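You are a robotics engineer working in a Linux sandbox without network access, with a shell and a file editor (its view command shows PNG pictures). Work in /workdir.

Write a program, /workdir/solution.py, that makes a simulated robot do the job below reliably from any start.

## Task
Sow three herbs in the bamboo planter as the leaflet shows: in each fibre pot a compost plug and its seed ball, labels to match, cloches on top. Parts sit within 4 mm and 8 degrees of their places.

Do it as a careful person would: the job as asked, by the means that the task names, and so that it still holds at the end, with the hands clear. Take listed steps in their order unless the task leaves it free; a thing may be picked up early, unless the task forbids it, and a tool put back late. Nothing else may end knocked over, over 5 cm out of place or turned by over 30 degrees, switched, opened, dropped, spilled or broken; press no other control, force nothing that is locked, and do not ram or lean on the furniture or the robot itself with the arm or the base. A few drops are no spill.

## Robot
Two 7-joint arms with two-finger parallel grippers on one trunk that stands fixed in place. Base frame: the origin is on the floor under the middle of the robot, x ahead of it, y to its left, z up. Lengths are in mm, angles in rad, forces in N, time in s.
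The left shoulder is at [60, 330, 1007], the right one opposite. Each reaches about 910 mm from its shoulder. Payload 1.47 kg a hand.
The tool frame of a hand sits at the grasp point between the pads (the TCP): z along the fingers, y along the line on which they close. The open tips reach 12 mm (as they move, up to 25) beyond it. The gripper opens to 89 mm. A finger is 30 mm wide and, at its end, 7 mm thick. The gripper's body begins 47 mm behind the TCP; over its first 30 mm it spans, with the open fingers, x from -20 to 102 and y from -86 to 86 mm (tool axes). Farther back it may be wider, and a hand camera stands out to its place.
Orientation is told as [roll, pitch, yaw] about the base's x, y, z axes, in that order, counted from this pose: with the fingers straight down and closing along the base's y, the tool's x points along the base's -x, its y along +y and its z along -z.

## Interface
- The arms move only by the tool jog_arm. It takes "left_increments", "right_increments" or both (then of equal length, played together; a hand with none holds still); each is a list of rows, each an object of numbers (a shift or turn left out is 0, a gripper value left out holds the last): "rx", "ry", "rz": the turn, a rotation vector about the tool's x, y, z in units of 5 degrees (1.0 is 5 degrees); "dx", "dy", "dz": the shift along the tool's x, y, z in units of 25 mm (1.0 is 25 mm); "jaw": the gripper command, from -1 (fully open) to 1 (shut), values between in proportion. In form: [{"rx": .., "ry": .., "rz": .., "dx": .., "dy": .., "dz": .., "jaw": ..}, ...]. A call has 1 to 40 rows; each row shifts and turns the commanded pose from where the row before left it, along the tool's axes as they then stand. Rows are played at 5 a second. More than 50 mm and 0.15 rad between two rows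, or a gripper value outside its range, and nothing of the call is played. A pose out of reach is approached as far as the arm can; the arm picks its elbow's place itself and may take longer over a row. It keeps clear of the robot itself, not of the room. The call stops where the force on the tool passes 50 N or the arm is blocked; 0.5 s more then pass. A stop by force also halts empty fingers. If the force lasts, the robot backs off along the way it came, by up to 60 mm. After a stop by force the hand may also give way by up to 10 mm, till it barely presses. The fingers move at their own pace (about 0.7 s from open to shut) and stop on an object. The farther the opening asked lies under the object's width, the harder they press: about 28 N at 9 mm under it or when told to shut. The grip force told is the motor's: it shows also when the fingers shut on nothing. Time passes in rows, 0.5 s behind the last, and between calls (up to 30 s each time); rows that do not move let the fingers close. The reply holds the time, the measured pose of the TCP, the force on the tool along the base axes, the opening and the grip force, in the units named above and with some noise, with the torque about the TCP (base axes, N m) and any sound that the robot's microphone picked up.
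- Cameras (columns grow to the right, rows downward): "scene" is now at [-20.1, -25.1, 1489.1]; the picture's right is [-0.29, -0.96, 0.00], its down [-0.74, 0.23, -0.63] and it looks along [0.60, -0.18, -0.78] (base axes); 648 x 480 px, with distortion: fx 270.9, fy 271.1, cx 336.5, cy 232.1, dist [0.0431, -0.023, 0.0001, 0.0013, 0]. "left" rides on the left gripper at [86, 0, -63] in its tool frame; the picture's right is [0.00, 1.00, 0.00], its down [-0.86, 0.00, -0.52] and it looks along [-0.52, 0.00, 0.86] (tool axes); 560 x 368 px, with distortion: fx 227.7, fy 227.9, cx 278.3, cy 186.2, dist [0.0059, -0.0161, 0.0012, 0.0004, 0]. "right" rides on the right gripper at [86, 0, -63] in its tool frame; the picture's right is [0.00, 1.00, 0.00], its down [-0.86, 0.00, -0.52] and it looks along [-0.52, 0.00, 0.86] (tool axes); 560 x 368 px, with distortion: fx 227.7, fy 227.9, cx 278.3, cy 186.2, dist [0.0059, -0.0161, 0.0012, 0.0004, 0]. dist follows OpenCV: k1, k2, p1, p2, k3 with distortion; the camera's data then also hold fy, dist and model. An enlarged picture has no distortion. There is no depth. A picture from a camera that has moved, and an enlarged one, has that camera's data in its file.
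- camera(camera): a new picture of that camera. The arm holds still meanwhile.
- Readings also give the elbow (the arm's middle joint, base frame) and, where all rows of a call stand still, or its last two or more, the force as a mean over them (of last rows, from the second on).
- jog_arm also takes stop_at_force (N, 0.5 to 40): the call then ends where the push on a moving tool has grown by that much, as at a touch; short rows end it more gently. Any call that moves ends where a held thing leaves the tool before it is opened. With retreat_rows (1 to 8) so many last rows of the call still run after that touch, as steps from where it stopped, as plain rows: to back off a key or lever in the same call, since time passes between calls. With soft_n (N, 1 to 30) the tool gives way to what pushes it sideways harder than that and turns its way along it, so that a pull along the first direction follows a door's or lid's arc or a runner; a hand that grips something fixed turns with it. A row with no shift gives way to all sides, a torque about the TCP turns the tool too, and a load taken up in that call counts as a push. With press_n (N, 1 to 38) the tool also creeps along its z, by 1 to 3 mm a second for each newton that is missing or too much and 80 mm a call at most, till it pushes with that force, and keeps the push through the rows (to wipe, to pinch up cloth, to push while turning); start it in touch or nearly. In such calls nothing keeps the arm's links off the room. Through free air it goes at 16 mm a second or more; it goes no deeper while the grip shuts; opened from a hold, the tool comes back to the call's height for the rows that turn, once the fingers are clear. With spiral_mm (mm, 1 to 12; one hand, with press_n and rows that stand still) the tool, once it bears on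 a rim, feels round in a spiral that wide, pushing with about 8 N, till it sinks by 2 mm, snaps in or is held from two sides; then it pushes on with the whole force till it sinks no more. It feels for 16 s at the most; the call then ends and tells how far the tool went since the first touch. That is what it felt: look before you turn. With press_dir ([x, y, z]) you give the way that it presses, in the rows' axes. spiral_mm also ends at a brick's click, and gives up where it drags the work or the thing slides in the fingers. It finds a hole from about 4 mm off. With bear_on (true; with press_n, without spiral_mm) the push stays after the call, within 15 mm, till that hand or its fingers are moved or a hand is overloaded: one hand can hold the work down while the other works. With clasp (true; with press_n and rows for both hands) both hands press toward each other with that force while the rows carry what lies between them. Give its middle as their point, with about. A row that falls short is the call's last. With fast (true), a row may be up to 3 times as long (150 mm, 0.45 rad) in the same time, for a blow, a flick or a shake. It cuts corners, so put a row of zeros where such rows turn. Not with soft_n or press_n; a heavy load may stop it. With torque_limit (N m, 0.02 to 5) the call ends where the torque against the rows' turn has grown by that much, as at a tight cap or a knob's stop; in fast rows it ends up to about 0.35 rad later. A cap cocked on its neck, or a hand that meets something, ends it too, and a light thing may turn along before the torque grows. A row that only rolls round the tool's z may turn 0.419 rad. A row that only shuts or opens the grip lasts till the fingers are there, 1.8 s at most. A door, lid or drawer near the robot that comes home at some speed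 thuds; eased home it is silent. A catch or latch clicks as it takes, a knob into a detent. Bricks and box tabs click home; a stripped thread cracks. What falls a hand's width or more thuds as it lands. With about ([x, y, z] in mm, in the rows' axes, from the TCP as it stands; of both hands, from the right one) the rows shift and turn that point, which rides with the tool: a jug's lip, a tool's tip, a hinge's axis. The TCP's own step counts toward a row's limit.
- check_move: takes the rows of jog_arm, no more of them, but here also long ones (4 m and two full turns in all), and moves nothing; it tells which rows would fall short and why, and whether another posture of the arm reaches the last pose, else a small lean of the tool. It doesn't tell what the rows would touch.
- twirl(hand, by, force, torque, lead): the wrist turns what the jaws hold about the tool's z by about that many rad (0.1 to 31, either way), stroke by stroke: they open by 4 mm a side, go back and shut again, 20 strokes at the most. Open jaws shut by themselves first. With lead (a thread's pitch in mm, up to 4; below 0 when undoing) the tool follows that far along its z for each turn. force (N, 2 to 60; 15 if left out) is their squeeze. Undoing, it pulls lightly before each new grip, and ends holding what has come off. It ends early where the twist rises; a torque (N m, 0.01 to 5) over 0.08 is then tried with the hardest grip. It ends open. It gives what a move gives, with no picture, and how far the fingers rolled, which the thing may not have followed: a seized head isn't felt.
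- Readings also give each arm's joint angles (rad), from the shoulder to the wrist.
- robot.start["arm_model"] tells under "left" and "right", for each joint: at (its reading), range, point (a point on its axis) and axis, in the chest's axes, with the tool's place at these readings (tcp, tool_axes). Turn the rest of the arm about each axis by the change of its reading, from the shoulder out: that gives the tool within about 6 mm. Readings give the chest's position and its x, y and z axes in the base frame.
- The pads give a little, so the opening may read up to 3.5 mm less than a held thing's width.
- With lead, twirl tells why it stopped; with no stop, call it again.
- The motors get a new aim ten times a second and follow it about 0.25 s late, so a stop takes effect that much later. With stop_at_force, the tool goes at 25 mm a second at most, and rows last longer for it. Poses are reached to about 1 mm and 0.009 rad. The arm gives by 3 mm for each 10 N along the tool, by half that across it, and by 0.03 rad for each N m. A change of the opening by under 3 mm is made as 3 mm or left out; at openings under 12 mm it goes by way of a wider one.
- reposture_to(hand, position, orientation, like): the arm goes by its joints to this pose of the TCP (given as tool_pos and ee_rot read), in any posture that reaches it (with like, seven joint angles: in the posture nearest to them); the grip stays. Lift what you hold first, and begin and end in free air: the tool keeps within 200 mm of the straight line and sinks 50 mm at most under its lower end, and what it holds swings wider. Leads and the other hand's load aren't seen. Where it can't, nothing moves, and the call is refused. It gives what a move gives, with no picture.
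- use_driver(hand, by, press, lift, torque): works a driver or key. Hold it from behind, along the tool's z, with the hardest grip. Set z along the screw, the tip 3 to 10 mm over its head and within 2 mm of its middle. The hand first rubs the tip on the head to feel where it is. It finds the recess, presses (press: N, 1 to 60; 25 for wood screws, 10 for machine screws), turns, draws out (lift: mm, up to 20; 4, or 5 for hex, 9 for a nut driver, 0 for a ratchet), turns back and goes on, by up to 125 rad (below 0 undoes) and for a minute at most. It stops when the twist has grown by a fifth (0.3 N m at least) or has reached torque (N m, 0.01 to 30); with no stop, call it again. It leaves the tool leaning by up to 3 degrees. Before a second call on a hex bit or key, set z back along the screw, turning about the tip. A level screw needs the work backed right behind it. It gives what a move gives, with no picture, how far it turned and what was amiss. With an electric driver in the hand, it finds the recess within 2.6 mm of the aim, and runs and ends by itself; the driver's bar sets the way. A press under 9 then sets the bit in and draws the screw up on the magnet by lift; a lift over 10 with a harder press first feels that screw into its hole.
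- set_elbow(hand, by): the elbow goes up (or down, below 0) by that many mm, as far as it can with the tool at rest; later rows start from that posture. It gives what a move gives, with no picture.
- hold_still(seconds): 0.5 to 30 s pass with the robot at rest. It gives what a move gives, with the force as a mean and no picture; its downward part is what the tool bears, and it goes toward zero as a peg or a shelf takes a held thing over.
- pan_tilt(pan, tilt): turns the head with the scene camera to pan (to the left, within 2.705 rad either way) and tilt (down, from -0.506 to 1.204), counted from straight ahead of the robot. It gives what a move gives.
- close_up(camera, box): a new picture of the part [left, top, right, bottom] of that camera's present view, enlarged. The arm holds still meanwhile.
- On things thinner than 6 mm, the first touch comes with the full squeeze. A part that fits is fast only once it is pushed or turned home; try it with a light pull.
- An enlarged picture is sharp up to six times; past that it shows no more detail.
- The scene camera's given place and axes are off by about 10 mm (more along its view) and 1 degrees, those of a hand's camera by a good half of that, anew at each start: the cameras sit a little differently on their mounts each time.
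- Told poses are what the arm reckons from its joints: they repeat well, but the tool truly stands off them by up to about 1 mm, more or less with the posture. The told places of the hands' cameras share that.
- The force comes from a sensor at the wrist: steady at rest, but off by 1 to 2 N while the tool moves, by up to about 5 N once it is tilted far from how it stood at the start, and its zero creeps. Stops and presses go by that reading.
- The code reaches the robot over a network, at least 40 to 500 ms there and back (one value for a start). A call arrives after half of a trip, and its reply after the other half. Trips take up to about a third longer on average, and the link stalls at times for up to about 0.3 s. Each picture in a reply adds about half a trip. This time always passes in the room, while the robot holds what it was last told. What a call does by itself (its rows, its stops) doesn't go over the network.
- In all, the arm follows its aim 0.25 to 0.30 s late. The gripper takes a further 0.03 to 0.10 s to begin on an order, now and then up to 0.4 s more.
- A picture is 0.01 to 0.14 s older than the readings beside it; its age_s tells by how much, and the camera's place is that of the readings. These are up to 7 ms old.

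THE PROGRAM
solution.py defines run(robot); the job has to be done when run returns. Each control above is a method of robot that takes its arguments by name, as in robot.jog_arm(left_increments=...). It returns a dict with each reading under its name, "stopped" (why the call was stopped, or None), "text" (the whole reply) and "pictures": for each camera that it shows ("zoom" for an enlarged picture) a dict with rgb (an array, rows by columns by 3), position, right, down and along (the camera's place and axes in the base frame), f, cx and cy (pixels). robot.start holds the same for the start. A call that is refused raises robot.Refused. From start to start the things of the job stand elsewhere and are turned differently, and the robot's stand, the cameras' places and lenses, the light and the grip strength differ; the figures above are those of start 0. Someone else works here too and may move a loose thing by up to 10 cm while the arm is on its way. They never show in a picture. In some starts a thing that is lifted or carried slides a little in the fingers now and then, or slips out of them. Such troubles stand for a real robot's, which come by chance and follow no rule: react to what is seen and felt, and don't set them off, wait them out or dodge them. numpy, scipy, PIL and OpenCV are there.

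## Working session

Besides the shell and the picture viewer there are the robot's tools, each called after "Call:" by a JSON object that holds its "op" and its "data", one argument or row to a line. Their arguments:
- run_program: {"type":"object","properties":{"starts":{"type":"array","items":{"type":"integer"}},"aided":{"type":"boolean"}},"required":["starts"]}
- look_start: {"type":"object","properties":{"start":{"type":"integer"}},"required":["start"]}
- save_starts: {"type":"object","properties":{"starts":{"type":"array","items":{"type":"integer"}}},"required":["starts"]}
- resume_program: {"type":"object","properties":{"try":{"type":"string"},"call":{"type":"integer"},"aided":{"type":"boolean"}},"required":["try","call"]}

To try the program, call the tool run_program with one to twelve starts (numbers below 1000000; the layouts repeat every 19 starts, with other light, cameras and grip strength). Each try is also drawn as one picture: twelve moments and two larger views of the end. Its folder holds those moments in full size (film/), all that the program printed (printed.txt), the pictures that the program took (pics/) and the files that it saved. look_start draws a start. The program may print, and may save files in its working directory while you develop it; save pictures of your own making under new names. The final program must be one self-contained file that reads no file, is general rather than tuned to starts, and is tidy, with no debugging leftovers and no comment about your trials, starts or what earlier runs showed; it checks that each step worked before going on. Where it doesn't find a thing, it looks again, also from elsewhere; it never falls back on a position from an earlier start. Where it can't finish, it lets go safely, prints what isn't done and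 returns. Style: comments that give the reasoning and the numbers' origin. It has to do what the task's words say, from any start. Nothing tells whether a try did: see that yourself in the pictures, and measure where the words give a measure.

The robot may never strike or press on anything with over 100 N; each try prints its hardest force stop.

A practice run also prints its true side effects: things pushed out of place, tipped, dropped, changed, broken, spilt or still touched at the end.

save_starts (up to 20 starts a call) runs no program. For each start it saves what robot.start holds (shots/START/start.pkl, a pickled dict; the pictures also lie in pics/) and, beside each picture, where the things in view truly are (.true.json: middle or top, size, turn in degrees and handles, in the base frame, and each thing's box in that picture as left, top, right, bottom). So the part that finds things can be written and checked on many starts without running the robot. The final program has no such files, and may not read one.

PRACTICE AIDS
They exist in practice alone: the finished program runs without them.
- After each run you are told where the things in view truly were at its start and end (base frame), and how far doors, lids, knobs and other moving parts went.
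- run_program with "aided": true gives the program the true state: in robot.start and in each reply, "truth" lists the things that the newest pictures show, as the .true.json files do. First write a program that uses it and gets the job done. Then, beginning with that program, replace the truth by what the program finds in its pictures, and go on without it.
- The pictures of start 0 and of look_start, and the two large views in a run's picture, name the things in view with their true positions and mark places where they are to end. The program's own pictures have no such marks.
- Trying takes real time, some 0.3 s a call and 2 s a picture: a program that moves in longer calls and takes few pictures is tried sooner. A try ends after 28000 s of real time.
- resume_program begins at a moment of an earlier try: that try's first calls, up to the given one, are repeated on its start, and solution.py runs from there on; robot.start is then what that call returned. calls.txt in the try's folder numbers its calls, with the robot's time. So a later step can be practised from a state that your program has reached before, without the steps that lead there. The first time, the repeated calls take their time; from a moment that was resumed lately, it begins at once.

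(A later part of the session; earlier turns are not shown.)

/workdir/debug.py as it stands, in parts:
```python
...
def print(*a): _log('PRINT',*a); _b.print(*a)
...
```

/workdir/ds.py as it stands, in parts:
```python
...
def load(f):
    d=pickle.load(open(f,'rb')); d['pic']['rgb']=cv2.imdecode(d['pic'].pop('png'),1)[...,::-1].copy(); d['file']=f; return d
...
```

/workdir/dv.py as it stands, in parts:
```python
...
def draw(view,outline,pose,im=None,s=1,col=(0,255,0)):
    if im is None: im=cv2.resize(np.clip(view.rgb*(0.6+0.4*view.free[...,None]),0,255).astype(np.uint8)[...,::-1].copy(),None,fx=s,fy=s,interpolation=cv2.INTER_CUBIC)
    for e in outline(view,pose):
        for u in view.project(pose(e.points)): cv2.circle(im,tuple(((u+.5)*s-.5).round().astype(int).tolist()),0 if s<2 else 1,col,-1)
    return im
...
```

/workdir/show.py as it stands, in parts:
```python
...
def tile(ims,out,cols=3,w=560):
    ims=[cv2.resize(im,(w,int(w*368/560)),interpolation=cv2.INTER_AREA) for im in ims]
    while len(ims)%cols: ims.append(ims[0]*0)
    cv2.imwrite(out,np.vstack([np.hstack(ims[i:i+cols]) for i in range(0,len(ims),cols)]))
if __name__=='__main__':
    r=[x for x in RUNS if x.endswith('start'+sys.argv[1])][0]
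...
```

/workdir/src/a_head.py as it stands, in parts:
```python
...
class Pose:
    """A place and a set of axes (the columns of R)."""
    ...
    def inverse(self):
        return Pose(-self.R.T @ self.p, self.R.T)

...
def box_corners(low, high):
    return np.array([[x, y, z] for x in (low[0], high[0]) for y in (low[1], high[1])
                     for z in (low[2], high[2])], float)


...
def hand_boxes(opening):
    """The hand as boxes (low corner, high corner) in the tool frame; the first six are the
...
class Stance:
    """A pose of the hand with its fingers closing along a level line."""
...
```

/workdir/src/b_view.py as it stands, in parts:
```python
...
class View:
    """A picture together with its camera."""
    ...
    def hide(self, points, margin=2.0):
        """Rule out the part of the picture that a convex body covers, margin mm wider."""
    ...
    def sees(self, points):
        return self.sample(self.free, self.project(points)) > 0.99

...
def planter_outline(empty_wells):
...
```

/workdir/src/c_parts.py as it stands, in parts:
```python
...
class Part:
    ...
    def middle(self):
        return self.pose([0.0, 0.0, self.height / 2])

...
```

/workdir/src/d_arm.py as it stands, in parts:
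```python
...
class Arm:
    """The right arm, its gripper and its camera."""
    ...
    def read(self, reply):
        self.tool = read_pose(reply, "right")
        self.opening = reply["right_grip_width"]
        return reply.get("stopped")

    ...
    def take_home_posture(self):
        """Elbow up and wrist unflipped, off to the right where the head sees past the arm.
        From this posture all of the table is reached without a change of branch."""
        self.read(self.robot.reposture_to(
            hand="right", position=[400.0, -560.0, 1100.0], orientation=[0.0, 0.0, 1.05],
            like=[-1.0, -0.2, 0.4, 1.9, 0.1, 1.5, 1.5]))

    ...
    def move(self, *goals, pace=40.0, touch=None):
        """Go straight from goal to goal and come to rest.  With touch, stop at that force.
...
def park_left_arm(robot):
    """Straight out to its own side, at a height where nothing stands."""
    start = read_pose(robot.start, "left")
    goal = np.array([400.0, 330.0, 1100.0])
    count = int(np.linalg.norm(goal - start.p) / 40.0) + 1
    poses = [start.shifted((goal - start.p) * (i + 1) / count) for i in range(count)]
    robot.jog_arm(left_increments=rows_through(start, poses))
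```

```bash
    def fill(self, kind, station):
        """Bring a part of that kind to the station; returns whether it sits there."""
        table = self.table
        colour = table.herbs[station] if kind in (Ball, Label) else None
        for attempt in range(8):
            try:
                seat = table.seat(kind, station).p
                part = min(self.search(kind, colour), key=lambda p: np.linalg.norm(p.pose.p - seat))
                self.put(part, station, self.take(part, station))
                # The task allows 4 mm, of which 1 mm is kept for the error of measuring.
                if self.inspect(part, station) < 3.0 or part.drop:
                    part.station = station
                    return True
            except Setback as setback:
                print(f"{kind(colour)}, station {station + 1}: {setback}")
                self.let_go()
        return False

    def sow(self):
        self.survey()
        table = self.table
        for kind in (Pot, Plug, Ball, Label, Cloche):
            # The far station first, so that nothing is carried over what is already there.
            source = [p.pose.p for p in table.parts if type(p) is kind] or [table.planter.p]
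            from_right = table.planter.inverse()(np.mean(source, axis=0))[0] > 0
            for station in (0, 1, 2) if from_right else (2, 1, 0):
                if not self.fill(kind, station):
                    print(f"Not done: {kind.name} at station {station + 1}")


def run(robot):
    sower = Sower(robot)
    park_left_arm(robot)
    sower.arm.take_home_posture()
    sower.sow()
    sower.travel(Stance(sower.table.planter([-60.0, -200.0, 230.0]), 150.0))
E
python - <<'E'
s=open('/workdir/src/b_view.py').read()
s=s.replace('''    def project(self, points):''','''    def rebalance(self, gains):
        self.rgb, self.maps = self.rgb * np.asarray(gains, np.float32), {}

    def project(self, points):''')
open('/workdir/src/b_view.py','w').write(s)
E
cat > debug.py <<'E'


# ---- development layer (not part of the final program)
import pickle as _pickle, time as _time, traceback as _tb, builtins as _b
np.set_printoptions(precision=2, suppress=True, linewidth=200)
_LOG=open('log.txt','w'); _S={'n':0,'calls':0,'truth':[],'t':0,'tag':''}
def _log(*a): _LOG.write(f"[{_S['calls']} {_S['t']:.0f}s] "+' '.join(str(x) for x in a)+'\n'); _LOG.flush()
def print(*a): _log('PRINT',*a); _b.print(*a)
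class _R:
    def __init__(s,r): s.r=r; s.start=r.start; s.Refused=r.Refused
    def __getattr__(s,k):
        f=getattr(s.r,k)
        def g(**kw):
            rep=f(**kw); _S['calls']+=1; _S['t']=rep.get('time',_S['t'])
            if rep.get('truth'): _S['truth']=rep['truth']
            if k in('camera','close_up'):
                pic=dict(list(rep['pictures'].values())[0]); pic['png']=cv2.imencode('.png',pic.pop('rgb')[...,::-1])[1]; _S['n']+=1
                w=_S['w']; a=w.arm; P=lambda p:None if p is None else (p.p,p.R)
                _pickle.dump(dict(pic=pic,cam=kw['camera'],truth=rep.get('truth'),pose=P(a.tool),width=a.opening,mount=P(a.mount),gains=a.gains,grip=P(a.grip) if a.load else None,planter=P(w.table.planter) if w.table else None,leaflet=P(w.table.leaflet) if w.table else None,
                    parts=[(type(p).__name__,p.colour and p.colour.__name__,P(p.pose),p.station,p.sunk,p is a.load) for p in w.table.parts] if w.table else []),open(f"{_S['n']:03d}_{_S['tag']}.pkl",'wb'))
            else:
                ex=[l[:160] for l in rep['text'].split('\n') if not l.startswith(('left','right','time','chest','head'))]
                if ex: _log('   reply',ex,rep.get('right_tool_pos'),rep.get('right_force'),rep.get('right_grip_width'))
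                _S['rep']=rep
            return rep
        return g
def _wrap(cls,name,post):
    f=getattr(cls,name)
    def g(self,*a,**k):
        old=_S['tag']
        if name in('take','line_up','inspect'): _S['tag']=f"{type(a[0]).__name__}{a[1]}_{name}"
        if name in('search','survey'): _S['tag']=name
        r=f(self,*a,**k); post(self,r,*a,**k); _S['tag']=old; return r
    setattr(cls,name,g)
def _truth(key,near):
    T=[t for t in _S['truth'] if key in t['name']]
    if not T: return ''
    t=min(T,key=lambda t:np.linalg.norm(near-t['centre'])); return f"| est-true {near-t['centre']} tilt {t['tilt']}"
def _mv(s,r,*goals,**k):
    g=goals[-1]; e=s.tool.p-g.p; w=Rotation.from_matrix(s.tool.R@g.pose.R.T).as_rotvec(degrees=True); rep=_S['rep']
    _log('  move',g.p.round(1),round(g.heading),round(g.pitch,1),'top',round(max(x.p[2] for x in goals)),k,'err',e.round(1),w.round(1),'q',np.round(rep['right_joint angles'],1),'F',rep['right_force'],'' if r else 'STOPPED')
_wrap(Arm,'move',_mv)
_wrap(Arm,'set_jaws',lambda s,r,o:_log('  jaws',o,s.opening,_S['rep']['right_grip_force']))
_pf=Part.fit
def _fit(s,view,start,moves,reach,pivot=None):
    f=_pf(s,view,start,moves,reach,pivot)
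    if s.pose is not None and (not isinstance(s,Label) or pivot or 'inspect' in _S['tag']): _log('  fit',_S['n'],s,f'm {f.match:.2f} seen {f.seen:.2f} d',(f.pose.p-start.p),f'tilt {f.pose.tilt:.1f}',_truth(s.name,f.pose([0,0,s.height/2])))
    return f
Part.fit=_fit
_wrap(Label,'fit_standing',lambda s,f,v,p,r:s.pose is not None and _log('  fit',_S['n'],s,f'm {f.match:.2f} d',f.pose.p-p,f'tilt {f.pose.tilt:.1f} yaw {f.pose.yaw:.1f}',_truth(s.name,f.pose([0,0,s.height/2]))))
_wrap(Table,'remeasure_planter',lambda s,r,*a:_log('  planter',r,s.planter.p,round(s.planter.yaw,2)))
_wrap(Sower,'survey',lambda s,r:_log('SURVEY',s.table.planter.p,round(s.table.planter.yaw,1),'mount',s.arm.mount.p,Rotation.from_matrix(s.arm.mount.R).as_rotvec(degrees=True),[h.__name__ for h in s.table.herbs],s.table.leaflet and s.table.leaflet.p,[(str(p),p.pose.p.round().tolist()) for p in s.table.parts]))
_sm=solve_mount
def solve_mount(x):
    r=_sm(x); _log('misfit',r[2]); return r
_wrap(Sower,'search',lambda s,r,*a:None)
_wrap(Sower,'plan',lambda s,r,p,st:_log('PLAN',p,st,p.pose.p.round(),'pitch',round(np.degrees(np.arctan2(r[0].R[0,2],-r[0].R[2,2]))),round(r[1]),round(r[2])))
_wrap(Sower,'take',lambda s,r,*a:None)
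_wrap(Sower,'line_up',lambda s,r,*a:None)
_wrap(Sower,'inspect',lambda s,r,p,st:_log('INSPECT',p,st,round(r,2),(s.table.seat(p,st).inverse()(p.middle))[:2],round(p.pose.tilt,1)))
_init=Sower.__init__
def _i(s,r): _S['w']=s; _init(s,r)
Sower.__init__=_i
_run=run
def run(robot):
    try: _run(_R(robot))
    except Exception: _log(_tb.format_exc()); raise
    _log('END cpu',_time.process_time())
E
cat > build.sh <<'E'
cat src/[a-z]_*.py > solution.py
[ "$1" = dev ] && cat debug.py >> solution.py
python -c "import ast;ast.parse(open('solution.py').read())"; wc -l solution.py
E
sh build.sh dev
```

```text
1351 solution.py
```

Call:
{"op": "run_program", "data": {
  "starts": [0],
  "aided": true
}}

```text
start 0: the program ran to its end; ended at 3387 s after 1890 calls; force stops 1, the hardest at 54 N; side effects: none; picture: runs/010_start0/film.png
truly, at the start (base frame, mm): bamboo planter middle [674.0, -210.0, 757.0], turned -43.0 degrees; fibre pot middle [415.0, -159.0, 769.0], turned -40.0 degrees; compost plug middle [337.0, -95.0, 761.0], turned -16.0 degrees; red seed ball middle [547.0, -326.0, 761.0], turned -36.0 degrees; red basil label middle [666.0, -356.0, 794.0], turned -44.0 degrees; clear cloche middle [720.0, -494.0, 780.0], turned -43.0 degrees; fibre pot middle [475.0, -88.0, 769.0], turned -46.0 degrees; compost plug middle [404.0, -31.0, 761.0], turned -44.0 degrees; yellow seed ball middle [466.0, -267.0, 761.0], turned -36.0 degrees; yellow dill label middle [702.0, -391.0, 794.0], turned -44.0 degrees; clear cloche middle [826.0, -371.0, 780.0], turned -29.0 degrees; fibre pot middle [633.0, 6.0, 769.0], turned -67.0 degrees; compost plug middle [471.0, 27.0, 761.0], turned -17.0 degrees; blue seed ball middle [506.0, -297.0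, 761.0], turned -36.0 degrees; blue parsley label middle [630.0, -322.0, 794.0], turned -44.0 degrees; clear cloche middle [847.0, -565.0, 780.0], turned -40.0 degrees
truly, at the end (base frame, mm): bamboo planter middle [714.0, -195.0, 757.0], turned -31.0 degrees; fibre pot middle [576.0, -284.0, 769.0], turned -118.0 degrees; compost plug middle [769.0, -173.0, 795.0], turned -71.0 degrees; red seed ball middle [629.0, -158.0, 757.0], turned -28.0 degrees; red basil label middle [662.0, -110.0, 794.0], turned -31.0 degrees; clear cloche middle [715.0, -199.0, 798.0], turned 44.0 degrees; fibre pot middle [789.0, -246.0, 790.0], turned -67.0 degrees; compost plug middle [793.0, -235.0, 806.0], turned 93.0 degrees; yellow seed ball middle [725.0, -203.0, 757.0], turned -92.0 degrees; yellow dill label middle [736.0, -157.0, 794.0], turned -31.0 degrees; clear cloche middle [440.0, -42.0, 772.0], turned -169.0 degrees; fibre pot middle [786.0, -248.0, 782.0], turned -127.0 degrees; compost plug middle [737.0, -120.0, 758.0], turned 59.0 degrees; blue seed ball middle [1069.0, -338.0, 749.0], turned -17.0 degrees; blue parsley label middle [661.0, -273.0, 741.0], turned -114.0 degrees; clear cloche middle [716.0, -334.0, 772.0], turned -14.0 degrees
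the blue seed ball is not where it was
blue seed ball, station 3: the blue seed ball is not where it was
Not done: seed ball at station 3
red seed ball, station 1: the red seed ball is not in its place
red seed ball, station 1: no red seed ball is to be seen
red seed ball, station 1: no red seed ball is to be seen
red seed ball, station 1: no red seed ball is to be seen
red seed ball, station 1: no red seed ball is to be seen
red seed ball, station 1: no red seed ball is to be seen
red seed ball, station 1: no red seed ball is to be seen
red seed ball, station 1: no red seed ball is to be seen
Not done: seed ball at station 1
yellow label, station 2: the yellow label does not go into its place
yellow label, station 2: the yellow label does not go into its place
blue label, station 3: the blue label is not in the fingers as it should be
blue label, station 3: no blue label is to be seen
blue label, station 3: no blue label is to be seen
blue label, station 3: no blue label is to be seen
blue label, station 3: no blue label is to be seen
blue label, station 3: no blue label is to be seen
blue label, station 3: no blue label is to be seen
blue label, station 3: no blue label is to be seen
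Not done: label at station 3
cloche, station 1: the planter is not where it was
cloche, station 1: the planter is not where it was
cloche, station 1: the planter is not where it was
cloche, station 1: the planter is not where it was
cloche, station 1: the planter is not where it was
cloche, station 1: the planter is not where it was
cloche, station 1: the planter is not where it was
cloche, station 1: the planter is not where it was
Not done: cloche at station 1
cloche, station 2: the planter is not where it was
cloche, station 2: the planter is not where it was
cloche, station 2: the planter is not where it was
cloche, station 2: the planter is not where it was
cloche, station 2: the planter is not where it was
cloche, station 2: the planter is not where it was
cloche, station 2: the planter is not where it was
cloche, station 2: the planter is not where it was
Not done: cloche at station 2
cloche, station 3: the planter is not where it was
cloche, station 3: the planter is not where it was
cloche, station 3: no cloche is to be seen
cloche, station 3: no cloche is to be seen
cloche, station 3: no cloche is to be seen
cloche, station 3: no cloche is to be seen
cloche, station 3: no cloche is to be seen
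cloche, station 3: no cloche is to be seen
Not done: cloche at station 3
```

```bash
cd /workdir; wc -l src/*; head -90 runs/010_start0/log.txt | cut -c1-230
```

```text
  204 src/a_head.py
  345 src/b_view.py
  184 src/c_parts.py
  116 src/d_arm.py
  434 src/e_job.py
 1283 total
[5 11s]   move [ 614.5 -247.3  950. ] 48 0 top 1100 {'pace': 45.0} err [0.8 0.  0.3] [-0.1  0.1 -0.2] q [-0.5  0.4  0.8  1.7 -0.3  1.2  2.7] F [0.1, 0.0, -0.3] 
[8 17s]   move [ 560.2 -143.6  964. ] 138 20 top 964 {'pace': 45.0} err [ 0.8 -0.2 -0.3] [ 0.3  0.1 -0.3] q [-0.5  0.3  1.1  1.9 -0.6  1.1  1.6] F [-0.3, 0.3, 0.0] 
[11 23s]   move [ 628.  -232.5 1000. ] 228 25 top 1000 {'pace': 45.0} err [-0.7  0.2  0.5] [ 0.  -0.1 -0. ] q [-1.   0.2  1.2  1.9  0.1  0.8 -0.8] F [0.0, -0.2, -0.3] 
[14 28s]   move [ 642.7 -246.   974. ] 298 0 top 1001 {'pace': 45.0} err [-1.6  0.7 -0.9] [-0.1  0.3  0.2] q [-0.6  0.6  1.   1.5 -0.6  1.4 -1.6] F [0.1, 0.0, -0.4] 
[15 30s]   move [ 642.7 -246.   974. ] 298 0 top 974 {} err [0.4 0.1 0.4] [ 0.2 -0.4  0.2] q [-0.6  0.6  1.   1.5 -0.5  1.4 -1.6] F [0.1, 0.3, -0.3] 
[17 30s] misfit [0.4  1.57 0.36 1.61]
[17 30s] SURVEY [ 674.16 -209.52  774.21] -42.9 mount [  1.19   1.37 -12.52] [-0.33  0.61 -0.17] ['red', 'yellow', 'blue'] [ 854.92 -234.63  740.21] [('fibre pot', [474.0, -86.0, 740.0]), ('fibre pot', [415.0, -157.0, 740.0]), ('f
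[18 42s]   jaws 78.0 77.9 0.0
[18 42s] PLAN fibre pot 2 [632.   8. 740.] pitch 0 135 137
[19 50s]   move [632.2   8.4 837.2] 135 0.0 top 974 {'pace': 45.0} err [-0.9 -0.9 -0.2] [0.2 0.  0.3] q [ 0.2  0.9  0.5  1.2 -0.4  1.1  1.5] F [0.0, 0.4, -0.4] 
[20 52s]   move [632.2   8.4 837.2] 135 0.0 top 837 {} err [-0.3  0.8 -0. ] [-0.4  0.2 -0.1] q [ 0.3  0.9  0.5  1.2 -0.4  1.2  1.5] F [-0.1, 0.0, 0.0] 
[21 52s]   fit 11 fibre pot m 0.86 seen 1.00 d [-0.53 -1.29 -0.02] tilt 0.0 | est-true [-1.34  1.1   0.09] tilt 0
[22 54s]   move [631.7   7.1 803.4] 135 0.0 top 803 {'pace': 6.0, 'touch': 4.0} err [-1.   0.7  0.3] [ 0.1  0.  -0.1] q [ 0.2  0.9  0.4  1.3 -0.4  1.1  1.5] F [-0.2, 0.1, -0.1] 
[23 56s]   jaws 65.0 64.7 0.1
[24 57s]   jaws 53.0 55.1 4.7
[25 59s]   move [631.1   7.8 839.1] 135 -0.1 top 839 {'pace': 12.0} err [-0.5 -0.7 -1.8] [ 0.  -0.   0.1] q [ 0.2  0.9  0.4  1.2 -0.4  1.1  1.5] F [-0.2, -0.1, -0.6] 
[26 63s]   move [ 731.4 -275.9  846.1] 137 -0.1 top 856 {'pace': 30.0} err [1.3 0.3 0.2] [ 0.1 -0.1  0.2] q [-0.2  0.9  0.4  1.1 -0.4  1.2  1. ] F [0.1, -0.2, -0.1] 
[27 64s]   move [ 731.4 -275.9  846.1] 137 -0.1 top 846 {} err [ 0.2  0.6 -0.5] [ 0.1 -0.1  0.2] q [-0.2  0.9  0.4  1.1 -0.4  1.2  1. ] F [-0.3, 0.2, 0.1] 
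[28 64s]   fit 12 fibre pot m 0.53 seen 0.62 d [-0.55  2.4  -0.1 ] tilt 0.5 | est-true [-0.62  2.54 -0.74] tilt 0
[28 64s]   fit 12 fibre pot m 0.57 seen 0.63 d [-2.76  3.36 -0.97] tilt 1.5 | est-true [-2.44  3.18 -1.62] tilt 0
[28 64s]   planter True [ 674.06 -209.56  774.21] -42.93
[29 66s]   move [ 732.6 -278.1  847.2] 137 1.5 top 847 {} err [-0.3  0.3  0.1] [-0.1  0.1 -0.3] q [-0.2  0.9  0.4  1.2 -0.4  1.2  1. ] F [-0.2, -0.1, -0.4] 
[30 68s]   move [ 732.6 -278.1  847.2] 137 1.5 top 847 {} err [-0.3  0.4  0.1] [-0.1  0.1 -0.3] q [-0.2  0.9  0.4  1.2 -0.4  1.2  1. ] F [-0.3, 0.0, -0.3] 
[31 69s]   move [ 732.6 -278.1  847.2] 137 1.5 top 847 {} err [-0.8 -0.7  0.2] [ 0.4 -0.   0.3] q [-0.2  0.9  0.4  1.2 -0.4  1.2  1. ] F [-0.4, 0.4, -0.3] 
[32 71s]   move [ 732.6 -278.1  847.2] 137 1.5 top 847 {} err [ 0.7 -0.1  0. ] [-0.2  0.1  0.2] q [-0.2  0.9  0.4  1.2 -0.4  1.2  1. ] F [-0.2, -0.1, -0.3] 
[33 71s]   fit 13 fibre pot m 0.61 seen 0.64 d [-0.91  0.5  -1.4 ] tilt 0.4 | est-true [-2.58  3.99 -2.11] tilt 2
[33 71s]   planter True [ 674.39 -209.62  774.21] -42.9
[34 73s]   move [ 733.9 -278.7  848.6] 137 1.5 top 849 {} err [-0.7  0.6 -0.1] [-0.1  0.1 -0.3] q [-0.2  0.9  0.4  1.2 -0.4  1.2  1. ] F [-0.4, 0.0, -0.2] 
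[35 74s]   move [ 733.9 -278.7  848.6] 137 1.5 top 849 {} err [ 0.4 -0.1 -0.5] [0.4 0.  0.2] q [-0.2  0.9  0.4  1.2 -0.4  1.2  1. ] F [-0.2, 0.2, -0.6] 
[36 76s]   move [ 733.9 -278.7  848.6] 137 1.5 top 849 {} err [-0.6  0.4 -0.5] [-0.1  0.1 -0.3] q [-0.2  0.9  0.4  1.2 -0.4  1.2  1. ] F [-0.3, -0.3, -0.4] 
[37 77s]   move [ 733.9 -278.7  848.6] 137 1.5 top 849 {} err [0.2 0.4 0.7] [-0.2 -0.4  0.2] q [-0.2  0.9  0.4  1.2 -0.4  1.2  1. ] F [0.0, 0.0, -0.4] 
[38 77s]   fit 14 fibre pot m 0.68 seen 0.64 d [-1.06  0.56 -0.88] tilt 0.3 | est-true [-3.76  4.11 -3.24] tilt 2
[38 77s]   planter True [ 674.19 -209.52  774.21] -42.96
[39 79s]   move [ 734.4 -278.9  849.4] 137 1.8 top 849 {} err [-0.8  0.7 -0.1] [ 0.1  0.4 -0.3] q [-0.2  0.9  0.4  1.2 -0.4  1.2  1. ] F [-0.4, 0.3, -0.4] 
[40 80s]   move [ 734.4 -278.9  849.4] 137 1.8 top 849 {} err [-0.1 -0.5 -0.3] [ 0.4 -0.3  0.2] q [-0.2  0.9  0.4  1.2 -0.4  1.1  1. ] F [0.1, 0.4, -0.2] 
[41 82s]   move [ 734.4 -278.9  849.4] 137 1.8 top 849 {} err [ 0.4  0.1 -0.1] [-0.  -0.1  0.2] q [-0.2  0.9  0.4  1.2 -0.4  1.2  1. ] F [-0.1, -0.1, -0.4] 
[42 83s]   move [ 734.4 -278.9  849.4] 137 1.8 top 849 {} err [ 0.4  0.  -0. ] [ 0.  -0.1 -0.3] q [-0.2  0.9  0.4  1.2 -0.4  1.2  1. ] F [0.4, 0.0, -0.6] 
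[43 83s]   fit 15 fibre pot m 0.72 seen 0.64 d [-0.37  0.23 -0.36] tilt 0.3 | est-true [-4.33  4.84 -4.41] tilt 2
[43 83s]   planter True [ 674.26 -209.52  774.21] -42.95
[44 85s]   move [ 734.7 -279.   849.8] 137 2.0 top 850 {} err [-1.6  0.4  1. ] [0.1 0.1 0.2] q [-0.2  0.9  0.4  1.2 -0.4  1.2  1. ] F [0.0, 0.2, -0.5] 
[45 87s]   move [ 734.7 -279.   849.8] 137 2.0 top 850 {} err [ 0.3 -0.2 -0.1] [ 0.1  0.1 -0.2] q [-0.2  0.9  0.4  1.2 -0.4  1.2  1. ] F [0.2, 0.2, -0.3] 
[46 87s]   fit 16 fibre pot m 0.71 seen 0.64 d [-0.01 -0.04 -0.03] tilt 0.4 | est-true [-3.97  4.8  -3.82] tilt 2
[46 87s]   planter True [ 674.45 -209.41  774.21] -42.95
[47 88s]   move [ 734.9 -278.9  849.8] 137 1.9 top 850 {} err [-0.8  0.8 -0.1] [0.1 0.1 0.3] q [-0.2  0.9  0.4  1.2 -0.4  1.2  1. ] F [0.0, 0.2, -0.3] 
[48 90s]   move [ 734.9 -278.9  849.8] 137 1.9 top 850 {} err [-0.1 -0.1 -0.2] [ 0.1  0.1 -0.2] q [-0.2  0.9  0.4  1.2 -0.4  1.2  1. ] F [-0.3, 0.5, -0.6] 
[49 90s]   fit 17 fibre pot m 0.68 seen 0.64 d [-0.1   0.04 -0.14] tilt 0.4 | est-true [-4.09  4.87 -4.14] tilt 2
[49 90s]   planter True [ 674.44 -209.35  774.21] -42.92
[50 92s]    reply ["stopped in row 5 (right hand): the force on the tool changed by as much as was asked; the commanded pose now lies on the row's line, as far along as the tool go"] [735.1, -278.8, 837.6] [-0.1, 0.1, -0.3] 54.8
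[50 92s]   move [ 734.9 -278.9  816.8] 137 1.9 top 817 {'pace': 4.0, 'touch': 3.0} err [ 0.2  0.1 20.8] [ 0.   0.2 -0.2] q [-0.2  0.9  0.4  1.2 -0.4  1.1  1. ] F [-0.1, 0.1, -0.3] STOPPED
[51 94s]   move [ 734.9 -278.9  849.8] 137 1.9 top 850 {'pace': 12.0} err [-0.1  0.1  0.9] [-0.1 -0.2  0.3] q [-0.2  0.9  0.4  1.2 -0.4  1.1  1. ] F [0.0, 0.2, -0.4] 
[52 94s]   fit 18 fibre pot m 0.68 seen 0.65 d [-0.15 -0.4   0.59] tilt 1.2 | est-true [-4.64  5.07 -4.68] tilt 3
[52 94s]   planter True [ 674.2  -209.16  774.21] -42.96
[53 96s]   move [ 735.6 -278.9  849.3] 137 1.2 top 849 {} err [-0.9  0.2 -0.4] [ 0.2  0.  -0.2] q [-0.2  0.9  0.4  1.1 -0.4  1.2  1. ] F [-0.5, 0.3, -0.3] 
[54 97s]   move [ 735.6 -278.9  849.3] 137 1.2 top 849 {} err [ 0.2  0.1 -0.3] [0.2 0.  0.3] q [-0.2  0.9  0.4  1.1 -0.4  1.2  1. ] F [-0.5, 0.2, -0.4] 
[55 98s]   move [ 735.6 -278.9  849.3] 137 1.2 top 849 {} err [0.  0.1 0.8] [-0.2  0.2 -0.2] q [-0.2  0.9  0.4  1.1 -0.4  1.2  1. ] F [0.0, 0.0, -0.5] 
[56 100s]   move [ 735.6 -278.9  849.3] 137 1.2 top 849 {} err [ 0.  -0.  -0.2] [ 0.2  0.  -0.2] q [-0.2  0.9  0.4  1.1 -0.4  1.2  1. ] F [-0.2, 0.0, -0.1] 
[57 100s]   fit 19 fibre pot m 0.70 seen 0.64 d [ 0.12 -0.19  0.25] tilt 0.3 | est-true [-4.22  4.98 -4.  ] tilt 2
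[57 100s]   planter True [ 674.28 -209.6   774.21] -42.92
[58 102s]   move [ 735.7 -279.2  849.1] 137 1.1 top 849 {} err [-1.1  0.4  0.1] [ 0.1 -0.   0.3] q [-0.2  0.9  0.4  1.1 -0.4  1.2  1. ] F [-0.3, 0.0, -0.4] 
[59 103s]   move [ 735.7 -279.2  849.1] 137 1.1 top 849 {} err [ 0.   0.3 -0.2] [ 0.1 -0.   0.3] q [-0.2  0.9  0.4  1.1 -0.4  1.2  1. ] F [0.1, 0.1, -0.3] 
[60 103s]   fit 20 fibre pot m 0.72 seen 0.64 d [-0.01  0.02  0.01] tilt 0.4 | est-true [-3.94  5.02 -3.9 ] tilt 2
[60 103s]   planter True [ 674.39 -209.38  774.21] -42.95
[61 105s]   move [ 735.7 -278.9  849.1] 137 1.2 top 849 {} err [-0.5  0.2 -0.3] [ 0.1 -0.  -0.2] q [-0.2  0.9  0.4  1.1 -0.4  1.2  1. ] F [-0.1, -0.1, -0.5] 
[62 106s]   move [ 735.7 -278.9  849.1] 137 1.2 top 849 {} err [-0.5  0.3 -0.5] [-0.3  0.1 -0.2] q [-0.2  0.9  0.4  1.1 -0.4  1.2  1. ] F [-0.2, 0.3, 0.0] 
[63 108s]   move [ 735.7 -278.9  849.1] 137 1.2 top 849 {} err [ 0.4 -0.1  0.7] [ 0.1 -0.   0.3] q [-0.2  0.9  0.4  1.1 -0.4  1.2  1. ] F [-0.3, 0.2, -0.6] 
[64 109s]   move [ 735.7 -278.9  849.1] 137 1.2 top 849 {} err [ 0.3 -0.1 -0.6] [ 0.1 -0.  -0.2] q [-0.2  0.9  0.4  1.1 -0.4  1.2  1. ] F [0.0, -0.1, -0.3] 
[65 109s]   fit 21 fibre pot m 0.71 seen 0.64 d [0.03 0.   0.03] tilt 0.4 | est-true [-4.51  4.79 -4.36] tilt 2
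[65 109s]   planter True [ 674.5  -209.72  774.21] -42.92
[66 111s]   move [ 735.8 -279.3  849. ] 137 1.2 top 849 {} err [-1.5  0.6  0.8] [ 0.1 -0.  -0.2] q [-0.2  0.9  0.4  1.1 -0.3  1.2  1. ] F [-0.2, 0.0, -0.5] 
[67 113s]   move [ 735.8 -279.3  849. ] 137 1.2 top 849 {} err [ 0.3 -0.1 -0.4] [-0.3  0.1  0.3] q [-0.2  0.9  0.4  1.1 -0.4  1.2  1. ] F [-0.1, 0.0, -0.3] 
[68 114s]   move [ 735.8 -279.3  849. ] 137 1.2 top 849 {} err [ 0.2 -0.2 -0.3] [ 0.1 -0.  -0.2] q [-0.2  0.9  0.4  1.1 -0.3  1.2  1. ] F [-0.1, 0.4, -0.4] 
[69 116s]   move [ 735.8 -279.3  849. ] 137 1.2 top 849 {} err [ 0.1 -0.   0.5] [ 0.1 -0.1  0.3] q [-0.2  0.9  0.4  1.1 -0.4  1.2  1. ] F [-0.2, 0.0, -0.5] 
[70 116s]   fit 22 fibre pot m 0.70 seen 0.64 d [-0.13  0.1  -0.15] tilt 0.4 | est-true [-4.8   4.69 -3.53] tilt 2
[70 116s]   planter True [ 674.3  -209.56  774.21] -42.98
[71 117s]   move [ 735.6 -279.2  849.2] 137 1.3 top 849 {} err [-1.   1.1 -0.2] [-0.   0.1 -0. ] q [-0.2  0.9  0.4  1.1 -0.4  1.2  1. ] F [0.1, -0.1, -0.5] 
[72 119s]   move [ 735.6 -279.2  849.2] 137 1.3 top 849 {} err [-0.2  0.1  0. ] [-0.   0.1 -0. ] q [-0.2  0.9  0.4  1.1 -0.4  1.2  1. ] F [-0.1, 0.2, -0.5] 
[73 119s]   fit 23 fibre pot m 0.73 seen 0.64 d [ 0.16 -0.15  0.14] tilt 0.7 | est-true [-4.36  4.59 -3.73] tilt 3
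[73 119s]   planter True [ 674.17 -209.4   774.21] -42.98
[74 121s]    reply ["stopped in row 6 (right hand): the force on the tool changed by as much as was asked; the commanded pose now lies on the row's line, as far along as the tool go"] [735.1, -278.6, 836.7] [-0.2, 0.4, -0.2] 54.8
[74 121s]   move [ 735.6 -279.2  816.2] 137 1.3 top 816 {'pace': 4.0, 'touch': 3.0} err [-0.5  0.6 20.5] [-0.   0.1 -0. ] q [-0.2  0.9  0.4  1.2 -0.4  1.1  1. ] F [-0.2, 0.4, -0.2] STOPPED
[75 123s]   move [ 735.6 -279.2  849.2] 137 1.3 top 849 {'pace': 12.0} err [ 0.2 -0.2  0.3] [-0.   0.1 -0. ] q [-0.2  0.9  0.4  1.1 -0.3  1.2  1. ] F [0.4, 0.1, -0.5] 
[76 124s]   move [ 735.9 -278.5  849.1] 137 1.1 top 849 {} err [-0.3 -0.5  0. ] [ 0.3 -0.1  0. ] q [-0.2  0.9  0.4  1.1 -0.3  1.2  1. ] F [0.1, 0.0, -0.4] 
[77 124s]   fit 24 fibre pot m 0.65 seen 0.63 d [-0.01 -0.68  1.29] tilt 1.7 | est-true [-4.33  5.48 -4.49] tilt 4
[77 124s]   planter True [ 674.33 -209.32  774.21] -42.9
[78 126s]   move [ 737.6 -279.   847.6] 137 -0.5 top 848 {} err [-1.3  0.7 -0.6] [ 0.2  0.  -0.1] q [-0.2  0.9  0.4  1.1 -0.3  1.2  1. ] F [-0.1, -0.1, -0.3] 
[79 128s]   move [ 737.6 -279.   847.6] 137 -0.5 top 848 {} err [ 0.5 -0.1  0.2] [-0.2  0.  -0.1] q [-0.1  0.9  0.4  1.1 -0.3  1.2  1. ] F [-0.5, -0.4, -0.5] 
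[80 129s]   move [ 737.6 -279.   847.6] 137 -0.5 top 848 {} err [ 0.  -0.5 -0. ] [ 0.2 -0.1 -0.1] q [-0.2  0.9  0.4  1.1 -0.3  1.2  1. ] F [-0.4, 0.0, -0.5] 
[81 130s]   move [ 737.6 -279.   847.6] 137 -0.5 top 848 {} err [0.5 0.8 0.4] [-0.2  0.   0.4] q [-0.1  0.9  0.4  1.1 -0.3  1.2  1. ] F [0.0, 0.1, -0.4] 
[82 130s]   fit 25 fibre pot m 0.72 seen 0.62 d [ 0.27 -0.26  0.42] tilt 1.1 | est-true [-4.94  4.88 -4.42] tilt 3
[82 130s]   planter True [ 674.39 -209.49  774.21] -42.95
```

```bash
cd /workdir && cat > dl.py <<'E'
"helpers for runs made with debug.py"
from dv import *
from show import tile
import lib
def PP(t): return None if t is None else Pose(*t)
def dview(f):
    d=load(f); v=View(d['pic'],PP(d['mount']) if d['cam']=='right' else None,d['gains'] if d['cam']=='right' else 1.0)
    if d['cam']=='right':
        for b in hand_boxes(d['width'])[:6]: v.hide(PP(d['pose'])(box_corners(*b)),2.0)
    ps=[]
    for k,c,p,st,sunk,held in d['parts']:
        q=getattr(lib,k)(c and getattr(lib,c),PP(p)); q.station=st; q.sunk=sunk; q.held=held
        if held: q.pose=PP(d['pose'])@PP(d['grip'])
        ps.append(q)
    d['P']=ps; return d,v
def pics(run,*pats): return [f for p in pats for f in sorted(glob.glob(f'runs/{run}/{p}.pkl'))]
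def overlay(f,s=1.5):
    d,v=dview(f); im=draw(v,lambda v,p:[],None,s=s)
    if d['planter']: draw(v,planter_outline(False),PP(d['planter']),im,s,(255,255,0))
    for p in d['P']:
        if v.sees(p.middle[None])[0] or p.held: draw(v,p.outline,p.pose,im,s,(0,0,255) if p.held else (0,255,0))
    cv2.putText(im,f.split('/')[-1][:-4],(2,16),0,.6,(255,0,255),2); return im
if __name__=='__main__':
    fs=pics(sys.argv[1],*[(p.zfill(3)+'_*' if p.isdigit() else p) for p in sys.argv[2:]]); tile([overlay(f) for f in fs[:12]],'m0.png',3 if len(fs)>4 else 2,600 if len(fs)>4 else 840)
E
python dl.py 010_start0 11 12 17 
cat > solution.py <<'E'
E
cat src/a_head.py src/b_view.py src/c_parts.py src/d_arm.py > solution.py; cat >> solution.py <<'E'
def run(robot):
    np.set_printoptions(precision=2,suppress=True)
    L=open('log.txt','w')
    a=Arm(robot); park_left_arm(robot); a.take_home_posture()
    g=Stance(np.array([690.,-200,900]),137); a.move(g)
    ref=g.pose
    def tip(): return ref.inverse()(a.tool([0,0,100.]))-[0,0,100]
    def j(rows,tag,**k):
        a.read(robot.jog_arm(right_increments=rows,**k)); print(tag,ref.inverse()(a.tool.p),tip(),file=L)
    for i in range(4): j([{}],'zero')
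    for i in range(10): j([{'dy':.3/25},{}],'y+.3')
    for i in range(10): j([{'dy':-.3/25},{}],'y-.3')
    for i in range(10): j([{'dz':1/25},{}],'z+1')
    for i in range(2):
        j([{'dz':-5/25}]*2+[{}],'z-10')
        for i in range(5): j([{'dz':1/25}]*2,'z+2 stop',stop_at_force=3)
    for i in range(3):
        j([{'dz':-10/25}]*3+[{}],'z-30')
        j([{'dz':3/25}]*10+[{}],'z+30 stop',stop_at_force=3)
    L.close()
E
```

```text
(no output)
```

View /workdir/m0.png

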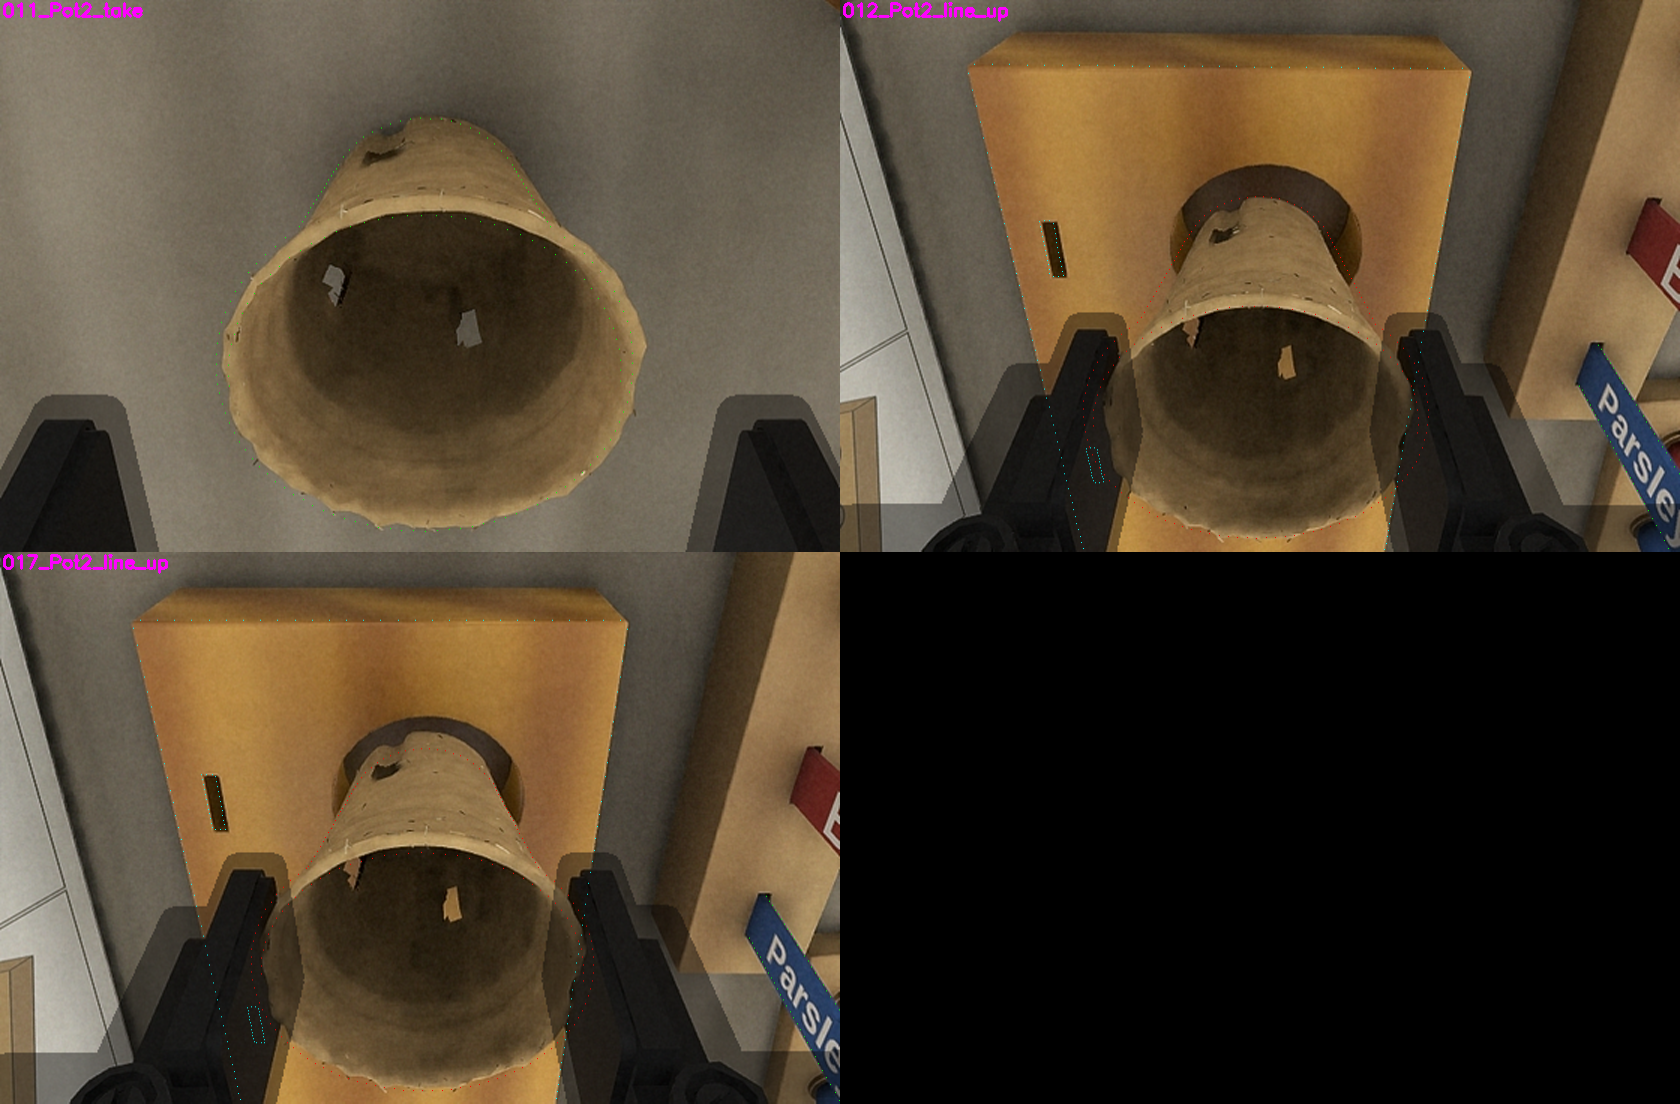

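Call:
{"op": "run_program", "data": {
  "starts": [0],
  "aided": true
}}

```text
start 0: the program ran to its end; ended at 78 s after 55 calls; force stops 0; side effects: none; picture: runs/011_start0/film.png
truly, at the start (base frame, mm): bamboo planter middle [674.0, -210.0, 757.0], turned -43.0 degrees; fibre pot middle [415.0, -159.0, 769.0], turned -40.0 degrees; compost plug middle [337.0, -95.0, 761.0], turned -16.0 degrees; red seed ball middle [547.0, -326.0, 761.0], turned -36.0 degrees; red basil label middle [666.0, -356.0, 794.0], turned -44.0 degrees; clear cloche middle [720.0, -494.0, 780.0], turned -43.0 degrees; fibre pot middle [475.0, -88.0, 769.0], turned -46.0 degrees; compost plug middle [404.0, -31.0, 761.0], turned -44.0 degrees; yellow seed ball middle [466.0, -267.0, 761.0], turned -36.0 degrees; yellow dill label middle [702.0, -391.0, 794.0], turned -44.0 degrees; clear cloche middle [826.0, -371.0, 780.0], turned -29.0 degrees; fibre pot middle [633.0, 6.0, 769.0], turned -67.0 degrees; compost plug middle [471.0, 27.0, 761.0], turned -17.0 degrees; blue seed ball middle [506.0, -297.0, 761.0], turned -36.0 degrees; blue parsley label middle [630.0, -322.0, 794.0], turned -44.0 degrees; clear cloche middle [847.0, -565.0, 780.0], turned -40.0 degrees
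truly, at the end (base frame, mm): bamboo planter middle [674.0, -210.0, 757.0], turned -43.0 degrees; fibre pot middle [415.0, -159.0, 769.0], turned -40.0 degrees; compost plug middle [337.0, -95.0, 761.0], turned -16.0 degrees; red seed ball middle [547.0, -326.0, 761.0], turned -36.0 degrees; red basil label middle [666.0, -356.0, 794.0], turned -44.0 degrees; clear cloche middle [720.0, -494.0, 780.0], turned -43.0 degrees; fibre pot middle [475.0, -88.0, 769.0], turned -46.0 degrees; compost plug middle [404.0, -31.0, 761.0], turned -44.0 degrees; yellow seed ball middle [466.0, -267.0, 761.0], turned -36.0 degrees; yellow dill label middle [702.0, -391.0, 794.0], turned -44.0 degrees; clear cloche middle [826.0, -371.0, 780.0], turned -29.0 degrees; fibre pot middle [633.0, 6.0, 769.0], turned -67.0 degrees; compost plug middle [471.0, 27.0, 761.0], turned -17.0 degrees; blue seed ball middle [506.0, -297.0, 761.0], turned -36.0 degrees; blue parsley label middle [630.0, -322.0, 794.0], turned -44.0 degrees; clear cloche middle [847.0, -565.0, 780.0], turned -40.0 degrees
```

```bash
cd /workdir; cat runs/011_start0/log.txt
```

```text
zero [1.41 0.19 0.7 ] [1.41 0.59 0.7 ]
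zero [1.41 0.19 0.7 ] [1.41 0.59 0.7 ]
zero [1.41 0.19 0.7 ] [1.41 0.59 0.7 ]
zero [1.41 0.19 0.6 ] [1.41 0.59 0.6 ]
y+.3 [1.41 0.19 0.7 ] [1.41 0.59 0.7 ]
y+.3 [1.41 0.19 0.7 ] [1.41 0.59 0.7 ]
y+.3 [1.6  0.83 0.7 ] [1.6  1.23 0.7 ]
y+.3 [1.53 0.76 0.8 ] [1.53 1.16 0.8 ]
y+.3 [1.53 0.76 0.7 ] [1.53 1.16 0.7 ]
y+.3 [0.79 1.58 0.6 ] [0.79 1.98 0.6 ]
y+.3 [1.19 2.31 0.8 ] [1.19 2.71 0.8 ]
y+.3 [1.27 2.24 0.8 ] [1.26 2.64 0.8 ]
y+.3 [1.27 2.24 0.8 ] [1.26 2.64 0.8 ]
y+.3 [1.27 2.24 0.8 ] [1.26 2.64 0.8 ]
y-.3 [1.27 2.24 0.8 ] [1.26 2.64 0.8 ]
y-.3 [1.27 2.24 0.8 ] [1.26 2.64 0.8 ]
y-.3 [1.27 2.24 0.8 ] [1.26 2.64 0.8 ]
y-.3 [1.27 2.24 0.8 ] [1.26 2.64 0.8 ]
y-.3 [0.66 1.44 0.9 ] [0.66 1.84 0.9 ]
y-.3 [0.66 1.44 0.8 ] [0.66 1.84 0.8 ]
y-.3 [1.45 1.11 0.7 ] [1.44 1.51 0.7 ]
y-.3 [1.52 1.18 0.6 ] [1.51 1.58 0.6 ]
y-.3 [1.06 0.11 0.6 ] [1.06 0.51 0.6 ]
y-.3 [1.06 0.11 0.5 ] [1.06 0.51 0.5 ]
z+1 [1.06 0.11 1.6 ] [0.86 0.51 1.6 ]
z+1 [1.13 0.04 2.4 ] [1.13 0.44 2.4 ]
z+1 [1.06 0.11 3.5 ] [1.06 0.51 3.5 ]
z+1 [1.06 0.11 4.7 ] [1.06 0.51 4.7 ]
z+1 [ 0.99 -0.11  5.4 ] [0.99 0.29 5.4 ]
z+1 [ 0.78 -0.04  6.5 ] [0.78 0.36 6.5 ]
z+1 [0.92 0.1  7.5 ] [0.91 0.5  7.5 ]
z+1 [ 1.14 -0.1   8.7 ] [1.13 0.3  8.7 ]
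z+1 [0.85 0.03 9.8 ] [0.85 0.43 9.8 ]
z+1 [ 0.85 -0.11 10.8 ] [ 0.85  0.29 10.8 ]
z-10 [ 1.21 -0.17 -0.2 ] [ 1.21  0.23 -0.2 ]
z+2 stop [ 1.28 -0.1   2.5 ] [1.07 0.3  2.5 ]
z+2 stop [ 1.42 -0.23  4.7 ] [1.22 0.17 4.7 ]
z+2 stop [ 1.36 -0.31  6.3 ] [1.35 0.09 6.3 ]
z+2 stop [ 1.22 -0.59  8.5 ] [ 1.02 -0.2   8.5 ]
z+2 stop [ 1.97  0.21 10.7 ] [ 1.97  0.61 10.7 ]
z-10 [ 1.56 -0.09  0.  ] [ 1.56  0.31 -0.  ]
z+2 stop [ 1.63 -0.01  2.6 ] [1.43 0.39 2.6 ]
z+2 stop [ 1.21 -0.17  4.2 ] [1.21 0.23 4.2 ]
z+2 stop [ 1.29 -0.38  6.5 ] [1.08 0.02 6.5 ]
z+2 stop [0.71 0.02 8.3 ] [0.7  0.42 8.3 ]
z+2 stop [ 0.78 -0.18 10.8 ] [ 0.78  0.22 10.8 ]
z-30 [  0.86  -0.25 -19.4 ] [  0.86   0.15 -19.4 ]
z+30 stop [ 0.86 -0.25 10.5 ] [ 0.66  0.15 10.5 ]
z-30 [  0.77   0.24 -19.7 ] [  0.57   0.64 -19.7 ]
z+30 stop [ 1.27  0.19 10.3 ] [ 1.27  0.59 10.3 ]
z-30 [  1.26   0.47 -20.  ] [  1.26   0.87 -20.  ]
z+30 stop [ 1.27  0.04 10.3 ] [ 1.27  0.44 10.3 ]
```

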